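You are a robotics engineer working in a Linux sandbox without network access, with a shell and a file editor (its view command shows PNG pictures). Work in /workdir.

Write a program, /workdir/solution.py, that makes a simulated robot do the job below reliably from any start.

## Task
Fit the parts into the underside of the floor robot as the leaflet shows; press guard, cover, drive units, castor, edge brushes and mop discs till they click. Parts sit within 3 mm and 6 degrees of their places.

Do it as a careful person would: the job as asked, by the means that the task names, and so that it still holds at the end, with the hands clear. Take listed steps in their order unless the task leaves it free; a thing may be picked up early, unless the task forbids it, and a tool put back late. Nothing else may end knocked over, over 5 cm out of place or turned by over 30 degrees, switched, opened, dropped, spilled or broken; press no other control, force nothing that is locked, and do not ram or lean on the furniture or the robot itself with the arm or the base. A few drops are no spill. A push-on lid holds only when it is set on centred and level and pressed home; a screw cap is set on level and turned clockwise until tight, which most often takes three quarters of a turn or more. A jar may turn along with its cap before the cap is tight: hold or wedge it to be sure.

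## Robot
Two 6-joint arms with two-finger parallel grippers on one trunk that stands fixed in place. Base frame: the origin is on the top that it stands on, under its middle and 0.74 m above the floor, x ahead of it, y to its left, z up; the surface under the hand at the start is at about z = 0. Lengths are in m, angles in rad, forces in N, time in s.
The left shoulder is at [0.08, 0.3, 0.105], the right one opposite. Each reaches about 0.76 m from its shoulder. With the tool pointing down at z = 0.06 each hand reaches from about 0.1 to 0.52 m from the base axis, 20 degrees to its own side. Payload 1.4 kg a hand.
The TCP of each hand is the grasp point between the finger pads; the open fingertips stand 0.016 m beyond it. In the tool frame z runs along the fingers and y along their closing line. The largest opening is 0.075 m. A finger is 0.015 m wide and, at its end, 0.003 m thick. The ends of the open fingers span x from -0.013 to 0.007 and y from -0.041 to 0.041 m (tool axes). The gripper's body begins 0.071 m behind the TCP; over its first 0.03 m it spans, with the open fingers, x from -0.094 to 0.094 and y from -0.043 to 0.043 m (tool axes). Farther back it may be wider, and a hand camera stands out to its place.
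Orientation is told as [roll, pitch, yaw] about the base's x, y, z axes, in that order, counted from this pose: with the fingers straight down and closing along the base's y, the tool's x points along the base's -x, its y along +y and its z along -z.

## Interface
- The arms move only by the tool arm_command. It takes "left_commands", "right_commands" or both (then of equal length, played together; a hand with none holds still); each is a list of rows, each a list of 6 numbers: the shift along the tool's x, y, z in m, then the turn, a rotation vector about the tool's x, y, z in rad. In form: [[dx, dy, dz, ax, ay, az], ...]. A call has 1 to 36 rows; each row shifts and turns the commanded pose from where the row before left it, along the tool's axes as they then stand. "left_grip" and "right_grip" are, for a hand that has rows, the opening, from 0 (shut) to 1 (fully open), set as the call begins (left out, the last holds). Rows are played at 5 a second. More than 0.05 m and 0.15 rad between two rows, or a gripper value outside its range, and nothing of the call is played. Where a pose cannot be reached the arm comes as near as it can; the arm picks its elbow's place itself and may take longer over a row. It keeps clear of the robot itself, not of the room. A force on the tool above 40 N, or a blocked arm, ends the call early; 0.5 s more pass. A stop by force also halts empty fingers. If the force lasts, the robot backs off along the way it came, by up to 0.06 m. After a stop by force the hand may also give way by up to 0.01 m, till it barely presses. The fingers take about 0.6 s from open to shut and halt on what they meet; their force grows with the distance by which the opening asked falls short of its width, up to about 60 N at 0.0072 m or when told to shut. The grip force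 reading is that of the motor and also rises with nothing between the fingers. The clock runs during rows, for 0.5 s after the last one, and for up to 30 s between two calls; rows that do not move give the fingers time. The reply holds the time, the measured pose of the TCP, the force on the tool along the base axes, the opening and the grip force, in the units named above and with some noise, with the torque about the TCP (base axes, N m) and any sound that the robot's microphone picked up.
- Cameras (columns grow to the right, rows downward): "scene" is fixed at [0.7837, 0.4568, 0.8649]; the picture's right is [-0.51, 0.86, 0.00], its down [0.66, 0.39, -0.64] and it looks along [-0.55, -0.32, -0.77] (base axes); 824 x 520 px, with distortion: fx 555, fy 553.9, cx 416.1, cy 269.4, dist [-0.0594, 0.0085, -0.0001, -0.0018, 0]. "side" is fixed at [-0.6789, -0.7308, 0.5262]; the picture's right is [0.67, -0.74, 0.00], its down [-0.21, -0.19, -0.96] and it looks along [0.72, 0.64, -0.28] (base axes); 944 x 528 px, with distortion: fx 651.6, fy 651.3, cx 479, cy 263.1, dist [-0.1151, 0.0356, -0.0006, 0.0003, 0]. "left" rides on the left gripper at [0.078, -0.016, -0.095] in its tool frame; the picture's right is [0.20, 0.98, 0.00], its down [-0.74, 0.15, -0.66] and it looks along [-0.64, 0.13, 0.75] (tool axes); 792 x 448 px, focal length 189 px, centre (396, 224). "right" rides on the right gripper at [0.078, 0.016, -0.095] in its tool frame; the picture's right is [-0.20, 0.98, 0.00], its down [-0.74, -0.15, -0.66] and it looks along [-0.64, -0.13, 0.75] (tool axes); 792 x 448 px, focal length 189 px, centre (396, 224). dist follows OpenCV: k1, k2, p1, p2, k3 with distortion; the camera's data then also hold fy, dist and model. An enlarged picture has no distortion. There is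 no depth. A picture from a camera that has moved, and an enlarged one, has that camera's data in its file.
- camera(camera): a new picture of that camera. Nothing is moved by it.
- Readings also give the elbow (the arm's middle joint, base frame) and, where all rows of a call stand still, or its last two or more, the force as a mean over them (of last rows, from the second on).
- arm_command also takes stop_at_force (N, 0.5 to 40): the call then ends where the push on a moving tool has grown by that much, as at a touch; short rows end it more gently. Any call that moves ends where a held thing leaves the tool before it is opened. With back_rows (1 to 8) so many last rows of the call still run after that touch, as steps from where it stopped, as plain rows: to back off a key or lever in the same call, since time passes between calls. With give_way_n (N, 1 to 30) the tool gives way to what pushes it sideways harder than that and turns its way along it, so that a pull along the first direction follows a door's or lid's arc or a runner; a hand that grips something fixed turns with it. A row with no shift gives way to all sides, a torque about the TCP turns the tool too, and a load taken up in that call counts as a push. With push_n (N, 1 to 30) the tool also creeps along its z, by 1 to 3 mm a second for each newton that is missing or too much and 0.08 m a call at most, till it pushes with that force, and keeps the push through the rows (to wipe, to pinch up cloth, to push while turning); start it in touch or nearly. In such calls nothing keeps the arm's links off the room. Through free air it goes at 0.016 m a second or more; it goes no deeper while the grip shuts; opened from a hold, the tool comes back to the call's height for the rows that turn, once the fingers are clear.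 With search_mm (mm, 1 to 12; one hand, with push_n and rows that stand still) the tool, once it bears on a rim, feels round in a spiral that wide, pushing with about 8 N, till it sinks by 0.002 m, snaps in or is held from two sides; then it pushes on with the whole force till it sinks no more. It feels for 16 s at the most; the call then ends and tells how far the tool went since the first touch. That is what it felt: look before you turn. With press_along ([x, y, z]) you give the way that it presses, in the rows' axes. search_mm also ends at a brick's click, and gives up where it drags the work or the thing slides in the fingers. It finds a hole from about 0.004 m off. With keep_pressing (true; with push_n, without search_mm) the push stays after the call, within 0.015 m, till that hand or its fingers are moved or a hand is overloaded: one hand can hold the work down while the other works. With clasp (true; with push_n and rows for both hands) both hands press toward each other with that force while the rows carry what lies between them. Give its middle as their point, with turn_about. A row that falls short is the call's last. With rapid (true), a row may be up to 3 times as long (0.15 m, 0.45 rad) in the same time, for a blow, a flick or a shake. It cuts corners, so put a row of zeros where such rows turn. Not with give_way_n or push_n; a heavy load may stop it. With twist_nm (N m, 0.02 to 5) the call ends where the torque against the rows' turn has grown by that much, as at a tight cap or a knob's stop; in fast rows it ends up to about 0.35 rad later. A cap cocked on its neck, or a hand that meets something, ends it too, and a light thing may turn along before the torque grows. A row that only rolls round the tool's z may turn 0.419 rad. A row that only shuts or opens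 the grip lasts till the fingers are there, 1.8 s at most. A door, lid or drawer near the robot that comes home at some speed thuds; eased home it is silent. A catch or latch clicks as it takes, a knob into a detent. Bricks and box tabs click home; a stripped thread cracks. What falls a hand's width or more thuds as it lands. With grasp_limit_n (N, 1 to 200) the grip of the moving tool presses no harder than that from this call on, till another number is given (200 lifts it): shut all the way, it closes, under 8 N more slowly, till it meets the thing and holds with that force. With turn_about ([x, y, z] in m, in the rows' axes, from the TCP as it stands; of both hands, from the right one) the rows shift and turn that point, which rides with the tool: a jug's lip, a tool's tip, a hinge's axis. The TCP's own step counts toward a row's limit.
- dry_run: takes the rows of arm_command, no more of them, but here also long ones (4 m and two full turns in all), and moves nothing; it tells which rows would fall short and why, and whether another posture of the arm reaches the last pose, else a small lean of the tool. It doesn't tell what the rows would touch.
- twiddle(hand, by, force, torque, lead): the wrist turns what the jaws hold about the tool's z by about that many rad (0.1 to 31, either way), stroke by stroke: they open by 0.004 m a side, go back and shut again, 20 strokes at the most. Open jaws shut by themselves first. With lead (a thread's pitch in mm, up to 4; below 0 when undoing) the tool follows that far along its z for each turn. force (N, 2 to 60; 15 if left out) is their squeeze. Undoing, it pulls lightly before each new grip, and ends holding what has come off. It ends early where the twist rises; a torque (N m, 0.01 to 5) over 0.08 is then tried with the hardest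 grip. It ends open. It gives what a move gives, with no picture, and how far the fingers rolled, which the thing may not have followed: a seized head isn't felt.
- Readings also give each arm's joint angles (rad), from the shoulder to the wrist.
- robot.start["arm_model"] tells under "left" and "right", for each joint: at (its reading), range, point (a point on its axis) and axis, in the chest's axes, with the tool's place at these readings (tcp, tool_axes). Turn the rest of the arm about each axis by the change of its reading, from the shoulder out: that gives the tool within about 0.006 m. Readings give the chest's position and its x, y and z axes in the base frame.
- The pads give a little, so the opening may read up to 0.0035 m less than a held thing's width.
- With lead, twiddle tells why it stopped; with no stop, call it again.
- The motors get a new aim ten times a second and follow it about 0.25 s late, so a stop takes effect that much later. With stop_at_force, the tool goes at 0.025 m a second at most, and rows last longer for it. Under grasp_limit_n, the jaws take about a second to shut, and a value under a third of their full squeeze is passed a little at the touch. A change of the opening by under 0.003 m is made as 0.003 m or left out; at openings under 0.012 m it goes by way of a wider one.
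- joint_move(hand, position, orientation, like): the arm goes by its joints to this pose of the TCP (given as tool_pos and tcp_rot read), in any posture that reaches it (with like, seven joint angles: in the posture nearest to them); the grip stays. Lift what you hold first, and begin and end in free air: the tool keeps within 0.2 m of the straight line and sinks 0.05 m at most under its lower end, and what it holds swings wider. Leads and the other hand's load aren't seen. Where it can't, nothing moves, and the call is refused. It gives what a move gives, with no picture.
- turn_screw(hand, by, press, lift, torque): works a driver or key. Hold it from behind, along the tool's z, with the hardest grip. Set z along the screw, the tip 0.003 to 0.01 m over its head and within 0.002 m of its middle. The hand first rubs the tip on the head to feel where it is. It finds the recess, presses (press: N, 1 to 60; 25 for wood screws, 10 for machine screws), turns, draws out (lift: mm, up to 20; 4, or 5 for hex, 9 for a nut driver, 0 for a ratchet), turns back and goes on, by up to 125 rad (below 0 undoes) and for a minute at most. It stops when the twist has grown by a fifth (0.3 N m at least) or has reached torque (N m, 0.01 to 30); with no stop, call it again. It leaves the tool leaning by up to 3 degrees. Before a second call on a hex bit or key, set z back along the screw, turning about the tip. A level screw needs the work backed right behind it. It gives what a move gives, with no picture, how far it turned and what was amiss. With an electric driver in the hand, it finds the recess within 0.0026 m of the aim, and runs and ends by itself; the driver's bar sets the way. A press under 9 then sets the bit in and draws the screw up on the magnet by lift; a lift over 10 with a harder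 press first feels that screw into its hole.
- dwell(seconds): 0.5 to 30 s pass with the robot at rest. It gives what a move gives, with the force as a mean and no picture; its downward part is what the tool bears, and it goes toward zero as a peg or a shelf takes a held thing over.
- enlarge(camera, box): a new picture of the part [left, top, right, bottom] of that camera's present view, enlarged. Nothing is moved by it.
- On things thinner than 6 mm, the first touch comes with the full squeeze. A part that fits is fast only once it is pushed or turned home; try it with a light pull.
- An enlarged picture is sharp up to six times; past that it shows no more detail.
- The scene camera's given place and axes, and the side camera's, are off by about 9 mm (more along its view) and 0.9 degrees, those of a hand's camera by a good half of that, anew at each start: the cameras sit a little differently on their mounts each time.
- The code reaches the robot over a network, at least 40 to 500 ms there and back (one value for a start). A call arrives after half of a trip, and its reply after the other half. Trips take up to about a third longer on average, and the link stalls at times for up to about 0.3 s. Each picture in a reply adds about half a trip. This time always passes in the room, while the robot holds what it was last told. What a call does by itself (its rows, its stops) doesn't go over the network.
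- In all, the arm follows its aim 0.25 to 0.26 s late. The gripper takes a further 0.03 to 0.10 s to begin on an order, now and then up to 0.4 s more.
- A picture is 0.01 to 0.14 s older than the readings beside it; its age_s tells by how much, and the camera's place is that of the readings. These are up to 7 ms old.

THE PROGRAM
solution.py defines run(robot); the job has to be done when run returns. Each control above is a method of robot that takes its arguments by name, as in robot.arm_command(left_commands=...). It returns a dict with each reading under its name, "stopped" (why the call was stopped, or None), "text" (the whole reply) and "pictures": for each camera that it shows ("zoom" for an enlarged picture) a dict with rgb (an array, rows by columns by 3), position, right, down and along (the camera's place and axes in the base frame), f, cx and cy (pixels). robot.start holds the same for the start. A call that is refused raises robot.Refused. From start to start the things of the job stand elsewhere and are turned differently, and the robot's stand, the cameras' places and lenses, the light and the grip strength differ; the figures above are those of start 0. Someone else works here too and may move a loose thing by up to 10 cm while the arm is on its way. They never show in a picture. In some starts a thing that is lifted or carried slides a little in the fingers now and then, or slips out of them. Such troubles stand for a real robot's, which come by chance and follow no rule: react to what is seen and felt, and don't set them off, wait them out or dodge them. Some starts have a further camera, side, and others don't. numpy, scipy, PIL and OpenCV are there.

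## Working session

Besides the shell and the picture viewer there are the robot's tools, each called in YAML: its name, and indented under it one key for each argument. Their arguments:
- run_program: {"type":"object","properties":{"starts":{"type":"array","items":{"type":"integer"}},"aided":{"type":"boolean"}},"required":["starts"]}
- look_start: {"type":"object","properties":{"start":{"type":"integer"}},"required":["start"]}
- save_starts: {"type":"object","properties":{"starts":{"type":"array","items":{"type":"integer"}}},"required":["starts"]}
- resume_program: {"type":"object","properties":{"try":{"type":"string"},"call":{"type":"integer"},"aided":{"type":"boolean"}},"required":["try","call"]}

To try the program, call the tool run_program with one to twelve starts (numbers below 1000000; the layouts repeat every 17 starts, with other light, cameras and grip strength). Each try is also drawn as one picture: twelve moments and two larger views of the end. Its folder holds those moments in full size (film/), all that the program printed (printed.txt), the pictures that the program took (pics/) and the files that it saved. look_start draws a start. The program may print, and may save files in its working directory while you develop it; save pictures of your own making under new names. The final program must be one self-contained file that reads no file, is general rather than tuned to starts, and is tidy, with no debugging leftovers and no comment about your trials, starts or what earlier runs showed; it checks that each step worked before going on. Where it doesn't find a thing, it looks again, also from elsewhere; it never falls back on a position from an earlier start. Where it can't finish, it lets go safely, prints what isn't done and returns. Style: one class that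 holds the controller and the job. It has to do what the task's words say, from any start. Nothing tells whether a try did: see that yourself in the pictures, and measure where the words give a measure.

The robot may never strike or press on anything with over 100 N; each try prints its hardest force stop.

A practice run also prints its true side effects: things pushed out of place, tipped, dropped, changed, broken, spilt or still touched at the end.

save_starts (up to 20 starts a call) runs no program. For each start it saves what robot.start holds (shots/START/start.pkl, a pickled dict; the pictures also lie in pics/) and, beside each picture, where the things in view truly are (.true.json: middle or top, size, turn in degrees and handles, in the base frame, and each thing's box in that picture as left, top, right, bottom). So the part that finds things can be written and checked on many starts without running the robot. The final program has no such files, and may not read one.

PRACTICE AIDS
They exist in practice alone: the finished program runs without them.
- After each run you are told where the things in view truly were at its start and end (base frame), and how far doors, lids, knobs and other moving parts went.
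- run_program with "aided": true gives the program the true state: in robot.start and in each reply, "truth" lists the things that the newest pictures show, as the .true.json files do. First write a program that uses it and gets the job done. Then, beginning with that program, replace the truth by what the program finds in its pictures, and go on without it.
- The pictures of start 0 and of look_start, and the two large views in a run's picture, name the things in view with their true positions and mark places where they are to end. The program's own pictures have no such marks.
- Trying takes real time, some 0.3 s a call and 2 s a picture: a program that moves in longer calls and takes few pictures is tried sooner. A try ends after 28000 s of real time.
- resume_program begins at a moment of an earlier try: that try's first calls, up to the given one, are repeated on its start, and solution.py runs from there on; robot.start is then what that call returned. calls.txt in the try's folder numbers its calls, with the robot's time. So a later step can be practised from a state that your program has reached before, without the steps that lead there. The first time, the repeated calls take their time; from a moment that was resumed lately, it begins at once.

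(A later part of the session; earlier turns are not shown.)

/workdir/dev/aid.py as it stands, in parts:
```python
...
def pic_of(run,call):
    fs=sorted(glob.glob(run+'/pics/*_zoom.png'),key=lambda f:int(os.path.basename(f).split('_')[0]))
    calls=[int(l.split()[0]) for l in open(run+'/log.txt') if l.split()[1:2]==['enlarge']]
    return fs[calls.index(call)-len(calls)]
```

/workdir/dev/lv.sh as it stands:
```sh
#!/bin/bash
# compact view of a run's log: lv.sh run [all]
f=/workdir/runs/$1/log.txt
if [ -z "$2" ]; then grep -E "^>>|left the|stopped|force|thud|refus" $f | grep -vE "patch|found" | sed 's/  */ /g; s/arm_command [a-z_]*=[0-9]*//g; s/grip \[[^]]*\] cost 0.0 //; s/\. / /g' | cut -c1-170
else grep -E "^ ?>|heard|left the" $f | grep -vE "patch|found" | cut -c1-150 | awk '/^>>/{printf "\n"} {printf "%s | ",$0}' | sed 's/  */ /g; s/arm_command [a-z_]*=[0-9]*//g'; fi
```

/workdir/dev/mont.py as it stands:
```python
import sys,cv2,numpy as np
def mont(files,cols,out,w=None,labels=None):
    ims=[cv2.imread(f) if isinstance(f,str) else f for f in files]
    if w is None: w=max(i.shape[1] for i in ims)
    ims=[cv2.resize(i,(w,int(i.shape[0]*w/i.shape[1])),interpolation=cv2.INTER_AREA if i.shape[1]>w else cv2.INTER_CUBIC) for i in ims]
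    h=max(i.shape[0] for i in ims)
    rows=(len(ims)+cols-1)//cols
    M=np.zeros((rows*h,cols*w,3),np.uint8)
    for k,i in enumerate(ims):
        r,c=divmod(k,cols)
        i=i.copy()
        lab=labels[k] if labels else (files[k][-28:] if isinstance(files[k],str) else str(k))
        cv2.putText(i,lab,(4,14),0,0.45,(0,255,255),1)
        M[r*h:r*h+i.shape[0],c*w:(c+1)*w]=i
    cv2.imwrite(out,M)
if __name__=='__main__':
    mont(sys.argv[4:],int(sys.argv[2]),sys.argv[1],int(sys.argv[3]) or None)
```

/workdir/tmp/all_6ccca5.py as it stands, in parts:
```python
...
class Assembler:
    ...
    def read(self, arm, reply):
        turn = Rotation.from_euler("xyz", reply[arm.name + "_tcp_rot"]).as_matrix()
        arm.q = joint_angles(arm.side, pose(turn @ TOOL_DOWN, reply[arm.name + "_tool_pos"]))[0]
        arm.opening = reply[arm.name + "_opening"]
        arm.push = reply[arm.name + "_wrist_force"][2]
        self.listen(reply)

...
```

```bash
cd /workdir; cat > dev/drops.py <<'EOF'
import glob,re,sys
for f in sorted(glob.glob(f'/workdir/runs/{sys.argv[1]}*/log.txt')):
    L=open(f).read().split('\n'); out=[]
    for i,l in enumerate(L):
        if 'INJECTED' in l:
            m=re.match(r'>> (\d+) INJECTED DROP ([a-z ]+) \[(.*)\]',l); part=m.group(2)
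            nxt=[x for x in L[i:] if ' found '+part in x][:1]
            fd=re.match(r'>> (\d+) found [a-z ]+ \[(.*)\] (\d+) ([\d.]+)',nxt[0]) if nxt else None
            cm=lambda s,k: ','.join(str(round(float(v)*k)) for v in s.split())
            out.append(f"{m.group(1)} {part.split()[-1][:4] if part!='drive unit' else 'driv'} {cm(m.group(3),100)}>"+(f"{cm(fd.group(2),.1)} t{fd.group(3)} +{int(fd.group(1))-int(m.group(1))}" if fd else 'NONE'))
    print(f.split('/')[3][9:],' | '.join(out))
EOF
python dev/drops.py 041
```

```text
296 187 roll 22,-4,9>22,-3,2 t1 +16 | 227 roll 22,-7,18>20,-4,2 t1 +15 | 414 batt 43,-10,20>45,-10,5 t162 +14 | 461 batt 32,-4,4>26,1,1 t0 +136 | 580 cove 26,0,20>26,1,1 t0 +17 | 612 cove 27,0,8>26,1,1 t0 +16 | 687 driv 45,-28,16>48,-42,2 t91 +14 | 720 driv 38,-7,22>43,8,2 t90 +49 | 945 cast 46,-54,9>45,-57,2 t91 +16 | 1094 filt 26,-23,13>NONE
297 144 roll 33,9,11>33,2,4 t134 +18 | 187 roll 37,6,10>35,7,4 t134 +19 | 353 guar 29,36,8>28,36,-1 t1 +18 | 444 batt 43,6,21>43,4,3 t90 +16 | 491 batt 44,8,7>41,7,3 t89 +17 | 682 cove 27,6,11>28,4,1 t13 +16 | 724 cove 27,4,12>27,2,1 t0 +14 | 814 driv 33,-43,8>29,-43,2 t87 +15 | 844 driv 37,-37,11>NONE
298 140 roll 42,49,22>42,54,4 t154 +14 | 176 roll 52,26,21>50,25,4 t166 +15 | 403 batt 45,22,16>46,23,7 t8 +15 | 433 batt 46,22,14>51,22,4 t172 +14
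299 250 guar 45,2,6>45,1,1 t3 +16 | 345 cove 7,-10,7>7,-13,0 t1 +14 | 452 cove 7,-10,8>8,-12,0 t2 +13 | 573 driv 42,-43,10>44,-44,1 t1 +12 | 647 driv 41,-57,17>48,-69,1 t91 +14 | 805 cast 17,-13,16>3,-8,2 t90 +32 | 856 cast 7,-6,6>5,-9,2 t90 +13 | 1068 brus 47,-23,23>NONE
300 216 guar 38,19,16>39,18,7 t1 +15 | 299 guar 40,42,16>40,41,1 t2 +14 | 364 batt 45,29,19>45,35,4 t180 +15
301 164 roll 48,8,7>51,7,1 t1 +20 | 205 roll 47,9,8>50,8,1 t1 +22 | 349 batt 41,-23,13>42,-23,6 t9 +13 | 374 batt 41,-23,14>42,-23,7 t21 +14 | 438 cove 13,-11,9>14,-8,0 t0 +13 | 572 driv 25,-2,8>29,-2,3 t91 +14 | 629 driv 32,-6,21>37,1,3 t90 +13 | 761 cast 49,-55,8>46,-56,2 t90 +15 | 840 cast 46,-22,15>51,-31,2 t93 +13
302 332 driv 30,0,19>28,0,5 t111 +49 | 581 driv 30,0,12>NONE
303 147 roll 34,18,12>34,17,7 t6 +15 | 225 guar 38,45,8>36,44,1 t2 +14 | 287 batt 40,28,16>38,27,7 t3 +15 | 344 cove 21,36,9>18,34,1 t8 +14 | 371 cove 21,37,8>19,35,1 t6 +14 | 559 cast 37,-16,8>36,-27,0 t72 +17 | 593 cast 35,-23,8>36,-29,2 t90 +19 | 792 filt 44,-8,10>44,-8,1 t1 +19 | 825 filt 45,-9,10>46,-9,1 t3 +18 | 950 brus 29,49,8>27,48,1 t1 +14
304 223 batt 30,40,8>29,37,1 t3 +16 | 253 batt 32,35,15>27,36,4 t159 +15 | 382 cove 38,22,22>37,19,8 t2 +15 | 411 cove 38,21,15>39,19,8 t9 +14 | 819 driv 48,15,13>49,15,1 t28 +39
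305 205 guar 40,-5,19>42,-6,1 t3 +14 | 239 guar 42,2,23>42,3,1 t4 +16 | 346 cove 14,-4,7>13,-3,1 t11 +13 | 483 driv 22,-7,8>24,-8,3 t90 +14 | 515 driv 21,-7,10>23,-7,2 t92 +14 | 739 cast 39,-52,7>36,-54,2 t91 +14 | 769 cast 47,-25,23>40,-60,3 t90 +79 | 955 box 33,-44,9>33,-46,1 t3 +15 | 984 box 28,-26,21>28,-27,8 t13 +16 | 1083 brus 26,7,10>26,7,1 t0 +17 | 1120 brus 30,6,9>29,6,1 t1 +15
306 125 roll 46,41,8>46,44,1 t1 +17 | 161 roll 45,37,15>45,40,1 t3 +20 | 339 driv 34,28,13>34,30,6 t21 +14 | 413 driv 43,-9,8>41,-9,2 t90 +19 | 549 cast 38,-19,7>40,-15,2 t90 +19 | 587 cast 38,-18,7>41,-14,2 t90 +19 | 697 box 29,11,24>29,9,8 t10 +13 | 724 box 28,8,17>NONE
307 291 cove 27,0,20>28,8,1 t0 +16 | 557 cove 27,7,8>28,8,1 t0 +17 | 832 driv 35,-30,20>40,-37,2 t90 +14 | 1033 cast 32,-42,9>26,-44,2 t90 +13 | 1086 cast 22,1,8>20,-2,3 t89 +15 | 1253 filt 37,-18,20>36,-16,9 t12 +21 | 1293 filt 38,-15,16>36,-16,9 t6 +174 | 1554 brus 22,6,7>21,7,1 t0 +18 | 1661 disc 15,-44,8>9,-46,0 t1 +13 | 1687 disc 30,-25,16>NONE
```

```bash
cd /workdir; dev/lv.sh 041_start307 | awk '$2>270 && $2<700' | cut -c1-150; grep -nE "heard|seated" runs/041_start307/log.txt | awk -F: '{print $2 $3 $4}' | awk '($1>270&&$1<720)||($2>270&&$2<720)' | cut -c1-160; ls runs/041_start307/v0[2-6]*part*.jpg | tail -40 | xargs -n1 basename | tr '\n' ' '
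```

```text
>> 291 INJECTED DROP battery cover [0.27 0 0.2 ]
>> 291 TROUBLE the right arm was stopped on its way
>> 307 battery cover right total 1.6 from [277 80 12.] tilt 0 to seat
>> 398 TROUBLE the battery cover does not go in
>> 407 set down at 1.4
>> 420 battery cover right total 2.6 from [279 82 12.] tilt 0 to seat
>> 512 TROUBLE the battery cover does not go in
>> 522 set down at 1.3
>> 537 battery cover left grip [-24 0 4 0 0 168.] cost 7.8 total 22.6 from [277 77 5.] tilt 6 to [210 80 12.] tilt 0
>> 557 INJECTED DROP battery cover [0.27 0.07 0.08]
>> 557 TROUBLE the battery cover is not held as it should be
>> 574 battery cover right total 3.3 from [282 80 12.] tilt 0 to seat
>> 665 TROUBLE the battery cover does not go in
>> 673 set down at 2.2
>> 686 battery cover left total 3.4 from [284 81 12.] tilt 0 to [210 80 12.] tilt 0
v0433_part.jpg v0438_part.jpg v0441_part.jpg v0445_part.jpg v0453_part.jpg v0459_part.jpg v0467_part.jpg v0474_part.jpg v0482_part.jpg v0489_part.jpg v0492_part.jpg v0500_part.jpg v0505_part.jpg v0517_part.jpg v0540_part.jpg v0545_part.jpg v0546_part.jpg v0547_part.jpg v0549_part.jpg v0550_part.jpg v0551_part.jpg v0580_part.jpg v0583_part.jpg v0590_part.jpg v0593_part.jpg v0599_part.jpg v0607_part.jpg v0614_part.jpg v0622_part.jpg v0628_part.jpg v0636_part.jpg v0640_part.jpg v0643_part.jpg v0651_part.jpg v0658_part.jpg v0670_part.jpg v0690_part.jpg v0693_part.jpg v0697_part.jpg v0699_part.jpg 
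```

```bash
cd /workdir; R=runs/041_start307; awk '($1>700&&$1<800&&/heard/)||($2>700&&$2<800&&/^ ?>/)' $R/log.txt | cut -c1-150 | grep -v miss | head -30; python dev/mont.py tmp/a.png 3 520 $(ls $R/v027*part.jpg | head -1) $(ls $R/v03[01]*part.jpg | head -1) $R/v0433_part.jpg $(ls $R/v03[4]*part.jpg | head -1) $(ls $R/v07*part.jpg | tail -4 | head -1)  $(ls $R/v07*part.jpg | tail -1)
```

```text
>> 702 set down at -2.1
>> 704 battery cover right grip [ 5.  0.  1.  0. 30.  0.] cost 0.0 total 2.4 from [210.  80.  12.] tilt 0 to seat
 > 728 dipped [-0.4  0.2  0.7 -0.3  0.1  0.3]
 > 743 dipped [-0.5  0.3  0.4 -0.4  0.6 -0. ]
 > 758 dipped [ 1.3  0.2 -0.  -0.3 -0.2 -0. ]
 > 763 down [ 2.1  1.7  7.1  1.6 -0.7 -0.2]
 > 774 seated [ 0.1 -0.4 -0.5  0.4  0.1 -0.4]
 > 793 seated [ 0.3  0.4 -0.2 -1.3  0.  -0.1]
```

View /workdir/tmp/a.png

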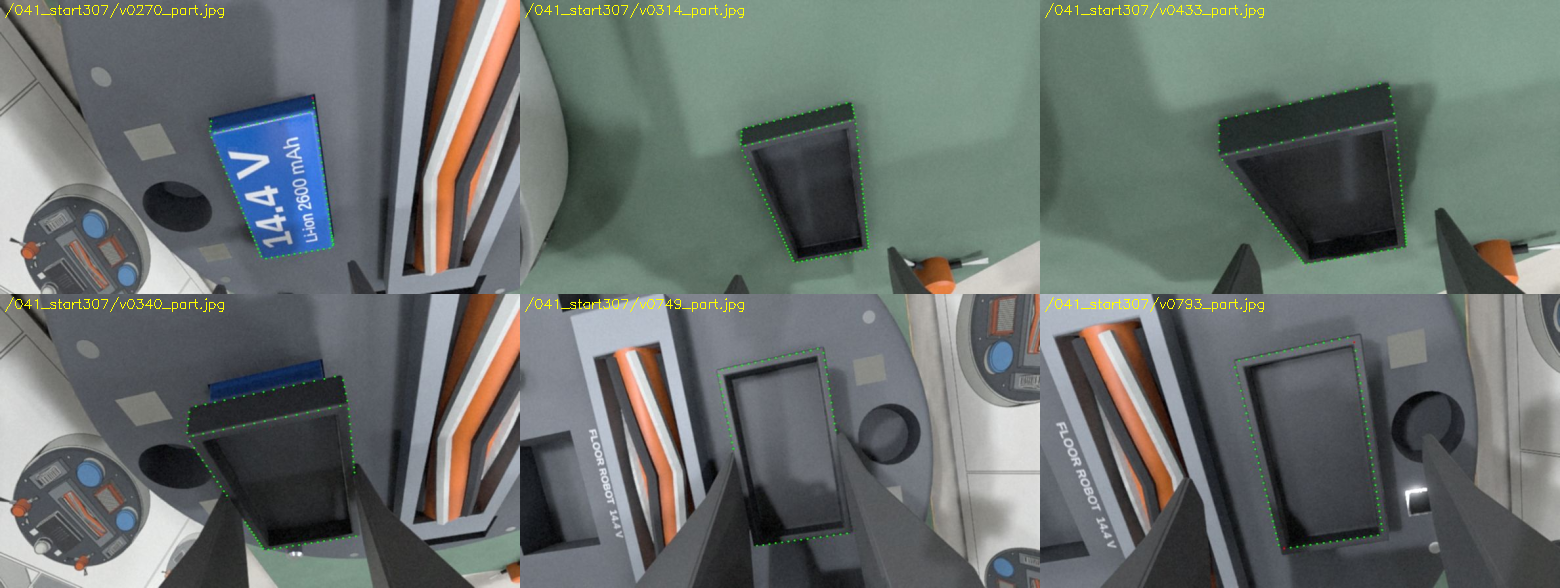

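```bash
cd /workdir; for d in runs/03[3-9]_start* runs/040_start*; do [ -f $d/log.txt ] && echo -n "$(grep -ci 'heard.*snap' $d/log.txt) "; done; echo; R=runs; python dev/mont.py tmp/a.png 3 520 $R/041_start297/film/11*.png $R/041_start298/film/11*.png $R/041_start300/film/11*.png $R/041_start302/film/11*.png $R/041_start304/film/11*.png $R/041_start306/film/11*.png; for s in 300 302; do dev/lv.sh 041_start$s | tail -n +7 | head -12 | cut -c1-150; done; grep -E "^>>.*(patch|found)|confirm" runs/041_start302/log.txt | awk '$2>330||/confirm/' | head -40 | cut -c1-130
```

```text
9 9 9 9 9 9 9 9 9 9 9 0 9 9 9 10 9 9 9 9 0 9 9 9 0 9 9 0 9 9 9 9 9 9 9 9 9 0 9 9 9 9 9 9 9 9 1 9 9 9 9 9 9 9 9 9 9 9 9 9 9 9 
>> 231 roller guard left grip [ 50 -0 4 0 0 -24.] cost 5.2 total 12.7 from [386 176 74.] tilt 0 to [390 400 12.] tilt 0
>> 255 set down at -0.4
>> 262 roller guard left grip [ -0 -0 4 0 0 180.] cost 7.2 total 20.5 from [394 405 3.] tilt 2 to [390 400 12.] tilt 0
>> 283 set down at 1.3
>> 285 roller guard left total 1.1 from [390 400 12.] tilt 0 to seat
298  left_grip=1.0 z 155.2 F [-0.5, 0.9, -1.4] op 0.075 0.1 heard: thud
>> 299 INJECTED DROP roller guard [0.4 0.42 0.16]
>> 299 TROUBLE the left arm was stopped on its way
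>> 313 roller guard left total 1.9 from [399 411 12.] tilt 0 to seat
>> 349 battery left total 1.1 from [296 372 12.] tilt 0 to seat
>> 364 INJECTED DROP battery [0.45 0.29 0.19]
>> 364 TROUBLE the left arm was stopped on its way
>> 332 INJECTED DROP drive unit [ 0.3 -0 0.19]
>> 332 TROUBLE the right arm was stopped on its way
>> 381 drive unit right grip [ 9 0 -8 54 54 78.] cost 0.4 total 6.9 from [499 -44 29.] tilt 94 to [ 413 -133 26.] tilt 90
>> 406 set down at -2.3
>> 408 drive unit left grip [ 8 0 -5 39 39 84.] cost 0.4 total 4.6 from [ 413 -133 26.] tilt 90 to [240 480 12.] tilt 0
>> 438 set down at 1.5
>> 441 drive unit left total 1.1 from [240 480 12.] tilt 0 to seat
>> 485 drive unit left grip [ 9 0 -14 84 84 59.] cost 0.4 total 7.1 from [285 4 44.] tilt 111 to [433 457 26.] tilt 90
>> 490 drive unit left grip [ 9 0 -14 84 84 59.] cost 0.4 total 6.6 from [288 -2 54.] tilt 116 to [433 457 26.] tilt 90
>> 507 drive unit left grip [19 -0 -6 79 78 62.] cost 0.4 total 5.9 from [288 -7 88.] tilt 107 to [323 387 26.] tilt 90
>> 514 set down at 9.6
>> 515 TROUBLE something lies where the drive unit was to be set down
    confirm q 0.00 c 0.00 e 0.00 s 0.00 n 0 [ -19.7  -33.9  -19.1  -55.9   93.8 -112.9]
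    confirm q 0.33 c 0.29 e 0.62 s 0.52 n 45 [ 3.9 -0.2  1.8  1.8  4.9  3.6]
    confirm q 0.32 c 0.26 e 0.63 s 0.56 n 70 [ 0.8 -4.8  1.6 -7.2 -5.9 -4.3]
    confirm q 0.13 c 0.33 e 0.23 s 0.19 n 79 [-1.9  2.9 -2.2  1.2 -0.7 -3.6]
    confirm q 0.23 c 0.34 e 0.40 s 0.27 n 100 [-15.7  -1.5  12.3  10.3 -96.8   5.3]
    confirm q 0.54 c 0.57 e 0.72 s 0.63 n 282 [ 0.6  0.  -0.5 -0.   3.9 -0.4]
>> 351 patch 0 [ 0.27 -0.03  0.  ] 2 [('drive uni', 0.53)]
    confirm q 0.57 c 0.65 e 0.70 s 0.58 n 61 [ -0.    7.5  -0.  -84.7  20.5  -9.4]
    confirm q 0.62 c 0.65 e 0.77 s 0.68 n 82 [ -0.8   0.2  -0.4  -2.8   1.9 -10. ]
    confirm q 0.52 c 0.47 e 0.76 s 0.66 n 68 [ 1.6 -3.6 -0.5 -1.1 -0.4 -2. ]
    confirm q 0.52 c 0.70 e 0.62 s 0.55 n 137 [  2.3   3.9   5.2 -85.8  18.2  -3.9]
    confirm q 0.50 c 0.64 e 0.62 s 0.50 n 120 [-2.7  2.1  6.1 -5.   2.4  0.4]
    confirm q 0.37 c 0.43 e 0.57 s 0.53 n 86 [-20.2 -29.7  20.7   8.9   2.8 174.2]
    confirm q 0.21 c 0.54 e 0.28 s 0.30 n 80 [ 5.2 -2.1  2.3  1.2 -1.  -1.3]
>> 381 patch 1 [ 0.27 -0.03  0.  ] 2 [('drive uni', 0.6)]
>> 381 found drive unit [285.   4.  48.] 111 0.6
>> 538 patch 0 [0.29 0.   0.  ] 2 [('drive uni', 0.47)]
>> 545 patch 1 [0.21 0.36 0.  ] 2 [('edge brus', 0.71), ('drive uni', 0.47)]
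>> 551 patch 2 [0.31 0.51 0.  ] 2 [('edge brus', 0.71), ('edge brus', 0.71), ('drive uni', 0.47)]
    confirm q 0.62 c 0.52 e 0.87 s 0.67 n 58 [   0.6    9.    14.2  -27.3 -120.5  108.2]
>> 554 found edge brush [212. 359.  10.] 3 0.71
>> 554 found edge brush [313. 512.   9.] 3 0.71
>> 554 found drive unit [282.  12.  21.] 17 0.62
>> 596 patch 0 [ 0.3  -0.01  0.  ] 2 [('drive uni', 0.32)]
    confirm q 0.26 c 0.38 e 0.43 s 0.33 n 103 [57.3 -9.  -4.1 -8.9 -6.2 45.1]
>> 609 patch 1 [ 0.3  -0.01  0.  ] 2 [('drive uni', 0.39)]
    confirm q 0.40 c 0.44 e 0.59 s 0.43 n 119 [ 0.7  4.5 -5.2 -2.9  0.6 -1.4]
    confirm q 0.24 c 0.37 e 0.39 s 0.27 n 146 [ 16.1   0.3  10.    4.3 -24.   19.2]
    confirm q 0.50 c 0.67 e 0.61 s 0.55 n 112 [ 2.9  1.6 -3.8 -9.   1.6 -1.1]
>> 630 patch 2 [0.33 0.04 0.  ] 2 []
>> 639 patch 3 [ 0.32 -0.2   0.  ] 2 []
>> 645 patch 4 [0.11 0.05 0.  ] 2 [('drive uni', 0.45)]
    confirm q 0.30 c 0.44 e 0.45 s 0.34 n 100 [  -6.4   -0.7   14.2 -142.1   23.8 -102.8]
    confirm q 0.25 c 0.45 e 0.37 s 0.34 n 134 [ 1.8  6.8  0.6 -1.4 -2.7 -2.9]
    confirm q 0.23 c 0.37 e 0.38 s 0.31 n 115 [ -1.9   0.1 -12.7  77.   91.  -76.8]
>> 659 patch 5 [0.55 0.03 0.  ] 2 [('drive uni', 0.36)]
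    confirm q 0.30 c 0.40 e 0.47 s 0.41 n 113 [  25.9   28.6   14.6   12.6   -8.2 -162.8]
    confirm q 0.48 c 0.52 e 0.66 s 0.55 n 128 [ 15.2   6.8 -10.   -2.8  92.    2.4]
    confirm q 0.27 c 0.47 e 0.39 s 0.31 n 103 [  9.6  13.2 -23.7 107.3 -12.5 133.6]
    confirm q 0.33 c 0.40 e 0.52 s 0.38 n 115 [ 4.5  2.7  7.3 -2.3 -1.3  0. ]
```

View /workdir/tmp/a.png

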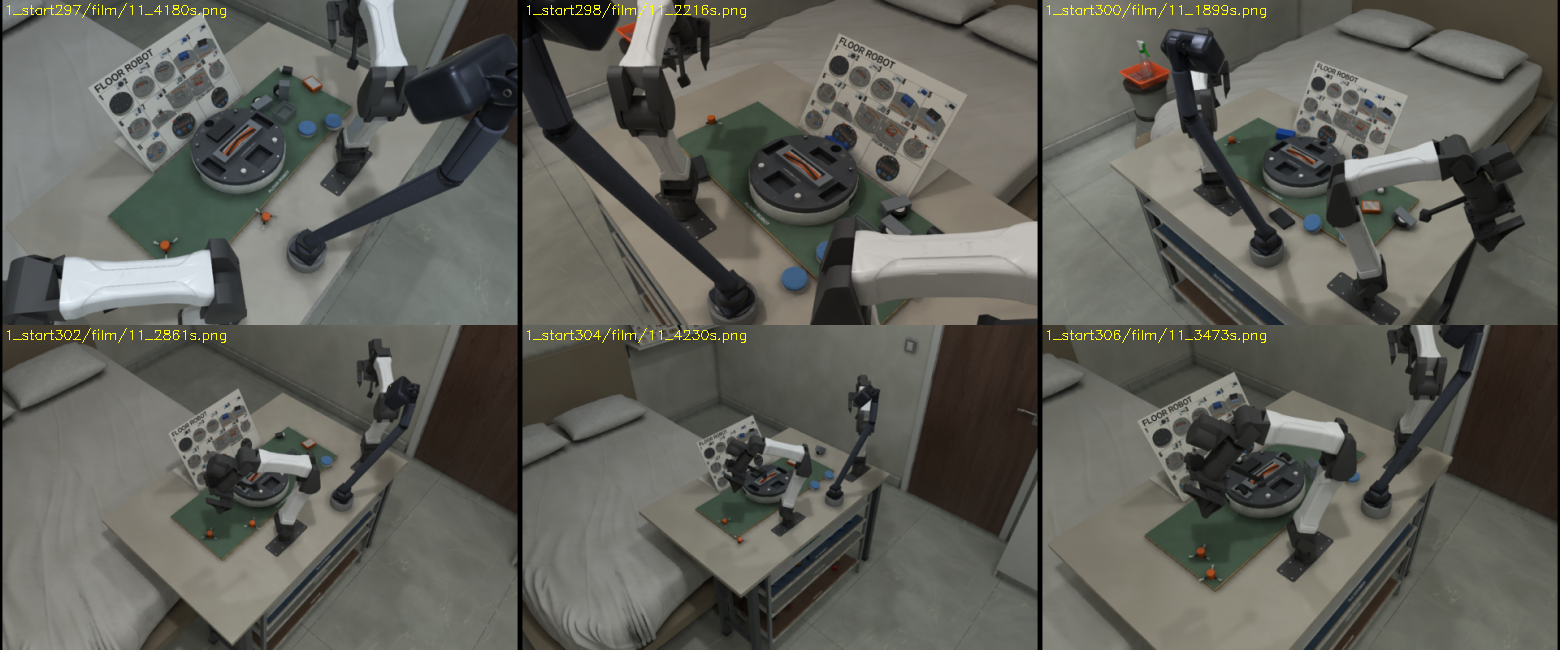

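```bash
cd /workdir/dev; cat > t.py <<'EOF'
from aid import *
import subprocess
fs=[]
for run,after in (('302',581),('304',819),('297',844),('306',724),('301',840),('299',1068)):
    R='/workdir/runs/041_start'+run
    L=open(R+'/log.txt').read().split('\n')
    first=[int(l.split()[1]) for l in L if l.startswith('>>') and ' patch ' in l and int(l.split()[1])>after][0]
    calls=[int(l.split()[0]) for l in L if l.split()[1:2]==['enlarge'] and after<int(l.split()[0])<=first]
    print(run,calls)
    fs+=[pic_of(R,c) for c in calls[2:4]]
subprocess.run(['python','mont.py','/workdir/tmp/a.png','3','520']+fs)
EOF
python t.py
```

```text
302 [589, 590, 594, 596]
304 [826, 827, 829, 832]
297 [852, 853, 855, 858]
306 [732, 733, 736, 738]
301 [847, 848, 850, 853]
299 [1075, 1076, 1079, 1082]
```

View /workdir/tmp/a.png

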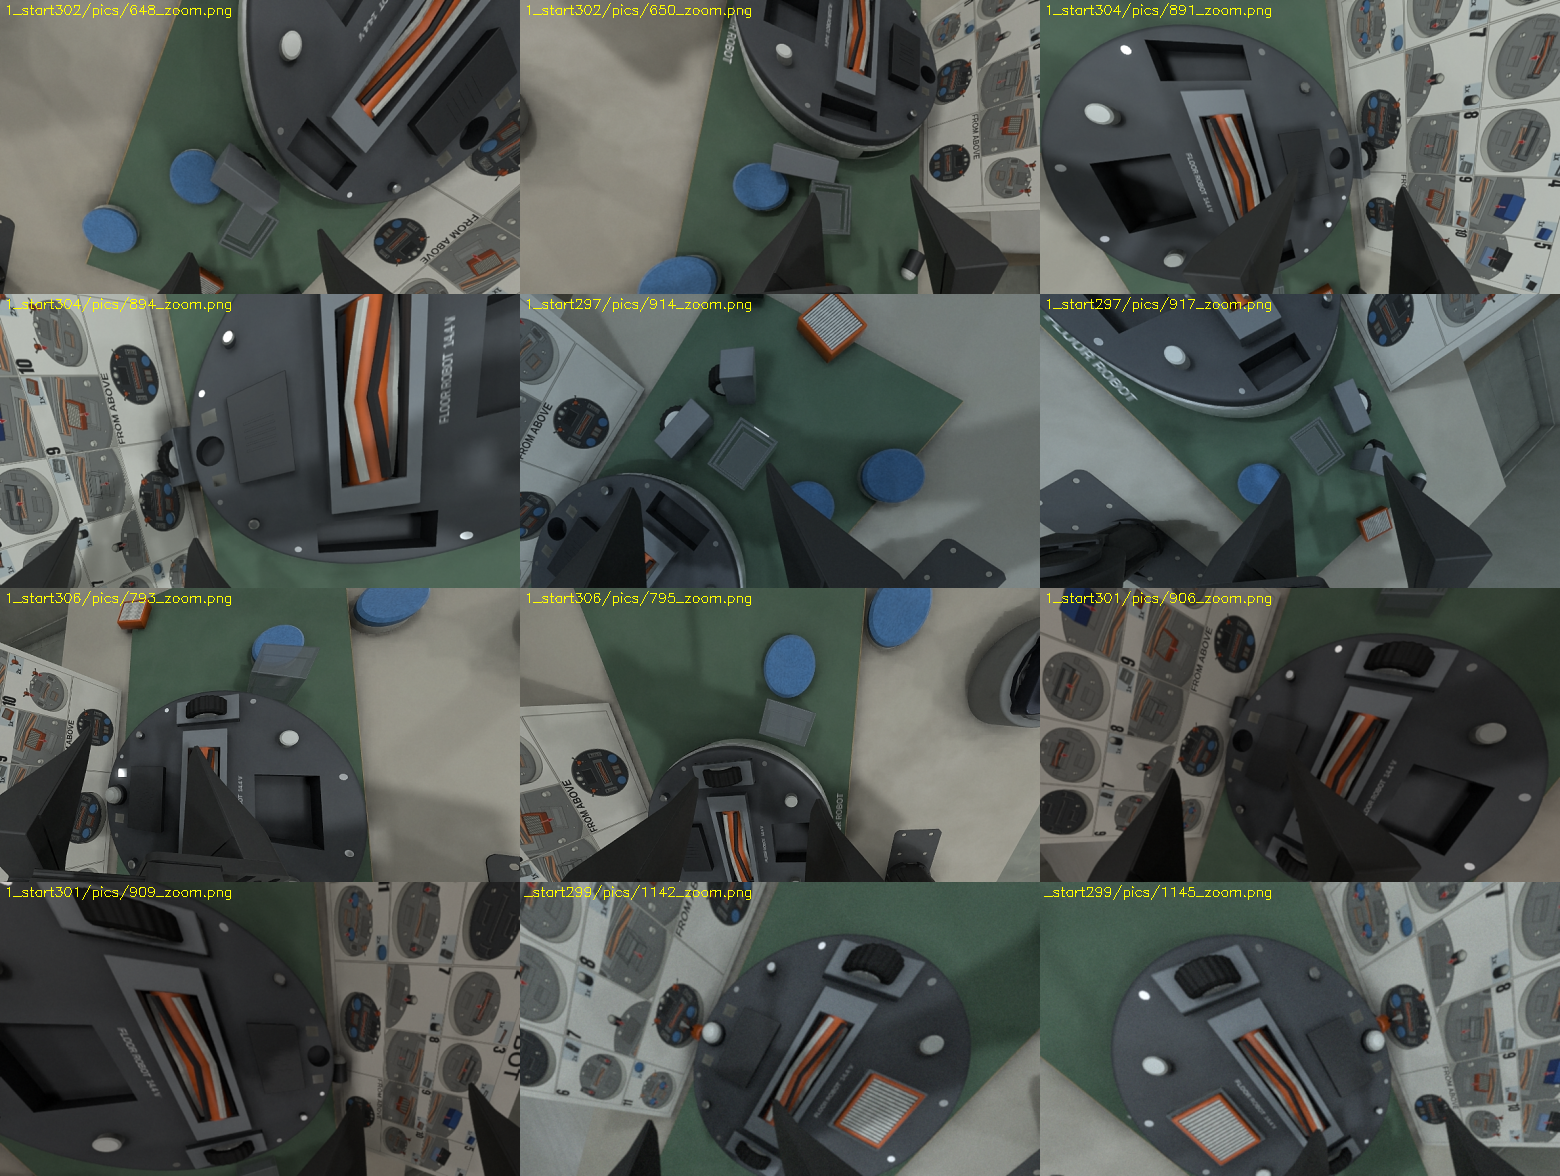

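```bash
cd /workdir/dev; cp -r src /workdir/tmp/src_040; cat src/e_arm.py | sed -n 60,199p; cat plantest.py | head -50; cat regress.py
```

```text
def true_tool(arm, q):
    return true_links(arm, q)[-1]


def mount(arm, errors=None):
    """The camera's pose in the tool's axes."""
    errors = arm.errors if errors is None else errors
    return nudge(arm.given_mount, errors[9:15])


def true_camera(arm, q, errors=None):
    return true_links(arm, q, errors)[-1] @ mount(arm, errors)


def solve(arm, tools):
    """The joint readings at which the tool truly has these poses, and their slack."""
    bent, slack = joint_angles(arm.side, shift(*-arm.errors[6:9]) @ tools)
    q = bent - bending(bent - bending(bent, arm.errors), arm.errors)
    return q, np.minimum(slack, np.minimum(q - JOINT_LIMITS[0], JOINT_LIMITS[1] - q).min(-1))


def camera_jacobian(arm, q, point):
    """How a point that is fixed to the camera moves and turns with the arm's errors."""
    camera = true_camera(arm, q)
    pivot = carry(inverse(camera), point)
    return np.stack([gap(camera, true_camera(arm, q, arm.errors + step), pivot) / 1e-6
                     for step in 1e-6 * np.eye(len(arm.errors))], 1)


def calibrate(arm):
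    """Fits the arm's errors to the camera poses that its pictures gave."""
    readings = np.array([s.q for s in arm.sightings])
    cameras = np.array([s.camera for s in arm.sightings])
    weights = np.array([s.weight for s in arm.sightings])

    def misfit(errors):
        steps = (weights @ gap(cameras, true_camera(arm, readings, errors))[..., None])[..., 0]
        return np.r_[(steps / (1 + (norm(steps)[:, None] / 4) ** 2) ** 0.25).ravel(), errors / ERROR_SIGMAS]

    best = least_squares(misfit, arm.errors, x_scale=ERROR_SIGMAS)
    arm.errors, arm.covariance = best.x, np.linalg.inv(best.jac.T @ best.jac)


def rows_through(start, poses):
    """Rows for arm_command that lead from start through the poses."""
    steps = inverse(np.concatenate([[start], poses[:-1]])) @ poses
    return np.c_[steps[:, :3, 3], rotvec(steps[:, :3, :3])]


# ---------------------------------------------------------------- room for the arms

def bulk(length, width, low, high, x=0.0, y=0.0, rounded=0.0):
    """An obstacle (in mm): a box whose upright edges may be rounded."""
    return Record(pose=shift(x * MM, y * MM, (low + high) / 2 * MM), rounded=rounded * MM,
                  half=np.array([length, width, high - low]) * MM / 2)


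def drum(radius, low, high, x=0.0, y=0.0):
    return bulk(2 * radius, 2 * radius, low, high, x, y, radius)


def placed(bulks, place):
    return [Record(pose=place @ b.pose, half=b.half, rounded=b.rounded) for b in bulks]


def distance(points, body):
    local = np.abs((points - body.pose[:3, 3]) @ body.pose[:3, :3]) - body.half
    flat = local[:, :2] + body.rounded
    outside = np.c_[norm(np.maximum(flat, 0)) + np.minimum(flat.max(1), 0) - body.rounded, local[:, 2]]
    return norm(np.maximum(outside, 0)) + np.minimum(outside.max(1), 0)


def clearances(centres, radii, bulks, enough=0.03):
    """For each ball, the gap to the table or the nearest obstacle, up to what is enough."""
    points, radii = centres.reshape(-1, 3), np.broadcast_to(radii, centres.shape[:-1]).ravel()
    gaps = np.minimum(points[:, 2] - radii, enough)
    x, y, z = np.ascontiguousarray(points.T)
    reach = radii + enough
    for body in bulks:
        middle, size = body.pose[:3, 3], np.abs(body.pose[:3, :3]) @ body.half
        near = np.flatnonzero(z - reach < middle[2] + size[2])
        for along, axis in ((y, 1), (x, 0)):
            near = near[np.abs(along[near] - middle[axis]) < size[axis] + reach[near]]
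        gaps[near] = np.minimum(gaps[near], distance(points[near], body) - radii[near])
    return gaps.reshape(centres.shape[:-1])


def finger_balls():
    """Balls (x, y, z, radius) that fill a finger whose inner face is y = 0."""
    balls = []
    for z, count in ((14.5, 3), (10, 3), (4, 3), (-3, 3), (-11, 4), (-21, 4), (-33, 4), (-47, 4), (-58, 4)):
        radius = np.interp(z, [-50, -12, 16], [12.5, 4, 1.4])
        back = np.interp(z, [-60, -38, -10, 12, 16], [-88, -50, -26, -7, -5.5])
        balls += [(x, radius, z, radius) for x in np.linspace(back + radius, 5.5 - radius, count)]
    return np.array(balls) * MM


FINGER_BALLS = finger_balls()
PALM_BALLS = MM * np.array(
    [(x, y, -93, 22) for x in (-72, -44, -16) for y in (-21, 21)]
    + [(x, y, -77, 6) for x in (-88, 0) for y in (-40, 0, 40)]
    + [(-44, 0, -128, 35), (-44, 0, -166, 38), (15, 0, -130, 14), (45, 0, -119, 14)])
LINK_BALLS = {1: [(0, 0, z, 42) for z in (190, 264)], 2: [(-60, 0, z, 38) for z in (40, 110, 180, 245)],
              3: [(-40, 0, 74, 45), (-65, 0, 74, 38)]}


def arm_balls(arm, q, opening, load=()):
    """Centres and radii of balls that fill the arm; the fingers come first, then the load."""
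    frames = true_links(arm, q)
    jaw = pose(position=np.multiply.outer(opening / 2, Y_AXIS))
    hand = np.vstack([np.reshape(load, (-1, 4)), PALM_BALLS,
                      np.r_[arm.given_mount[:3, 3] + [7 * MM, 0, -9 * MM], 19 * MM]])
    groups = [(frames[-1] @ np.diag([1, side, 1, 1]) @ jaw, FINGER_BALLS) for side in (1, -1)]
    groups += [(frames[-1], hand)] + [(frames[k], np.array(balls) * MM) for k, balls in LINK_BALLS.items()]
    return (np.concatenate([carry(frame, balls[:, :3]) for frame, balls in groups], -2),
            np.concatenate([balls[:, 3] for _, balls in groups]))


def body_gap(arm, q):
    """About how far the hand is from where the robot stops it short of the trunk, a shoulder or its own arm."""
    nominal = Record(**{**vars(arm), "errors": 0 * arm.errors})
    centres, radii = arm_balls(nominal, q, 50 * MM)
    margins = np.r_[[29] * 2 * len(FINGER_BALLS), [0] * len(PALM_BALLS), 17] * MM
    hand = centres[..., :len(margins), :]
    own = 300 * arm.side
    bases = [bulk(22, 166, 0, 42, 60, own), bulk(50, 192, 0, 54, 60, -own),
             drum(39, 0, 144, 60, own), drum(39, 0, 144, 60, -own)]
    gaps = [distance(hand.reshape(-1, 3), body) for body in bases + TRUNK_BULKS]
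    gaps.append(distance(carry(inverse(links(arm.side, q)[1]), hand).reshape(-1, 3), drum(25, 0, 264)))
    return (np.min(gaps, 0).reshape(hand.shape[:-1]) - radii[:len(margins)] - margins).min(-1)


def arm_bulks(arm, q):
    """The arm as obstacles for the other one, which the robot keeps well away from it."""
    centres, radii = arm_balls(arm, q, FULL_OPENING)
    centres = np.vstack([centres, carry(true_links(arm, q)[1], np.outer((0.06, 0.125), Z_AXIS))])
    return [placed([drum(r + 18, -r - 18, r + 18)], shift(*centre))[0]
            for centre, r in zip(centres, np.r_[radii / MM, 42, 42]) if r > 12]
from aid import *
import sys
def setup(n):
    J=Assembler(Fake(n)); ts=all_truth(n); J.deck=true_deck(ts); adopt(J,ts)
    for t in ts:
        if 'leaflet' in t['name']: J.leaflet=shift(*t['centre'][:2])@spin(np.radians(t['yaw']))@shift(y=-.096)
    for a in J.arms: a.q=a.rest
    return J
def why(J,part):
    k=part.kind; bulks=J.obstacles(without=part); out=[]
    for a in J.arms:
        tools=part.pose@spins(k)[:,None]@np.array([g.pose for g in k.grips]); tools=tools.reshape(-1,4,4)
        sl=np.minimum(*(solve(a,raised(tools,h))[1] for h in (0,HOVER))); ok=np.flatnonzero((sl>0)&(tools[:,2,2]<-.3))
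        rs=[(-min(9,J.cramp(a,tools[i][None],[min(k.grips[i%len(k.grips)].width+e,.075) for e in (0,.012)],bulks)[0])/1e3,i) for i in ok]
        rs.sort(reverse=True)
        out.append(f'{a.name} maxslack {np.nanmax(sl):.2f} n {len(ok)} '+str([(round(r*1e3),round(np.degrees(np.arccos(-tools[i,2,2]))),round(float(sl[i]),2)) for r,i in rs[:3]]))
    return out
if __name__=='__main__':
  for n in map(int,sys.argv[1:]):
    J=setup(n); line=[]; worst=[]; t0=time.time()
    for k in J.kinds:
        cnt=0
        while True:
            loose=[p for p in J.parts if p.kind is k and p.seat is None]
            if not loose: break
            taken=[p.seat[:3,3] for p in J.parts if p.kind is k and p.seat is not None]; seats=[s for s in k.seats if all(norm(s[:3,3]-t)>MM for t in taken)]
            try:
                m=J.best_move(loose,seats); cnt+=1
                if m is None: raise RuntimeError('none')
                worst.append(solve(m.arm,m.stand@m.way@m.grip.pose)[1] if m.seat is not None else 9)
                if cnt>10: raise RuntimeError('loop')
                if m.grip.cost>.5: print('  rough',n,k.name,m.arm.name,'w',round(m.grip.width*1e3),fgap(gap(k.grips[0].pose,m.grip.pose,PINCH*Z_AXIS)),round(m.grip.cost,1),'tooltilt',round(180-np.degrees(tilt_of(m.start@m.grip.pose))),'to',fmt(m.stand))
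                if m.seat is None: m.part.pose=m.stand@m.way
                else: m.part.seat=m.seat@m.way; m.part.pose=J.deck@m.part.seat
            except RuntimeError as e:
                p=loose[0]; p.pose=p.last if p.pose is None else p.pose; print('  FAIL',n,k.name,(p.pose[:3,3]*1e3).round(),round(np.degrees(tilt_of(p.pose))),*why(J,p)); p.seat=seats[0]; p.pose=J.deck@p.seat
        line.append(str(cnt))
    print(n,' '.join(line),round(time.time()-t0),'s',np.sort(worst)[:3],flush=True)
from aid import *
import re,sys
def data(run):
    L=open(run+'/log.txt').read().split('\n')
    calls=[int(l.split()[0]) for l in L if l.split()[1:2]==['enlarge']]
    fs=sorted(glob.glob(run+'/pics/*_zoom.png'),key=lambda f:int(os.path.basename(f).split('_')[0]))
    i=[i for i,l in enumerate(L) if l.startswith('checkpoint')][0]; J=load(None,f'{run}/{L[i].split()[1]}.pkl'); out=[]; pics=[]
    for l in L[i:]:
        if l.split()[1:2]==['enlarge']: pics.append(('right' in l,fs[calls.index(int(l.split()[0]))-len(calls)]))
        m=re.match(r'>> \d+ patch \d+ \[(.*?)\] (\d)',l)
        if m:
            if int(m.group(2)): out.append((np.array(m.group(1).split(),float),pics[-int(m.group(2)):]))
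            pics=[]
        if ' found ' in l or len(out)>=12: break
    return J,out
for run in sorted(sum([glob.glob('/workdir/runs/'+a) for a in sys.argv[1:]],[])):
    n=int(run.split('start')[1]); J,D=data(run); P=J.parts; B=J.board; Lf=J.leaflet; adopt(J,all_truth(n)); TP=J.parts; J.parts=P; J.board=B; J.leaflet=Lf
    t0=time.time(); F=[]
    for i,(m,pics) in enumerate(D):
        vs=[view_of(J,J.arms[a],f,.075) for a,f in pics]
        for v in vs: v.blockers.append((J.deck_model.hulls,J.deck))
        m=min(J.patches(),key=lambda p:norm(p-m))
        J.recognise(J.patch_spots(m,False),vs,P,F)
    A=J.allot(P,F); out=[]
    for p in sorted(TP,key=lambda p:J.kinds.index(p.kind)):
        k=p.kind; g=[f for _,f in A if f.kind is k and norm(gap(f.pose,p.pose,k.model.centre)[:3])<.02]
        out.append(f'{g[0].quality*100:.0f}' if g else k.name+':MISS')
    bad=sorted([(round(float(f.quality),2),f.kind.name[:9],any(f is g for _,g in A)) for f in F if not any(f.kind is p.kind and norm(gap(f.pose,p.pose,f.kind.model.centre)[:3])<.03 for p in TP)])[::-1][:2]
    print(n,f't{time.time()-t0:.0f} p{len(D)}',*out,bad,flush=True)
```

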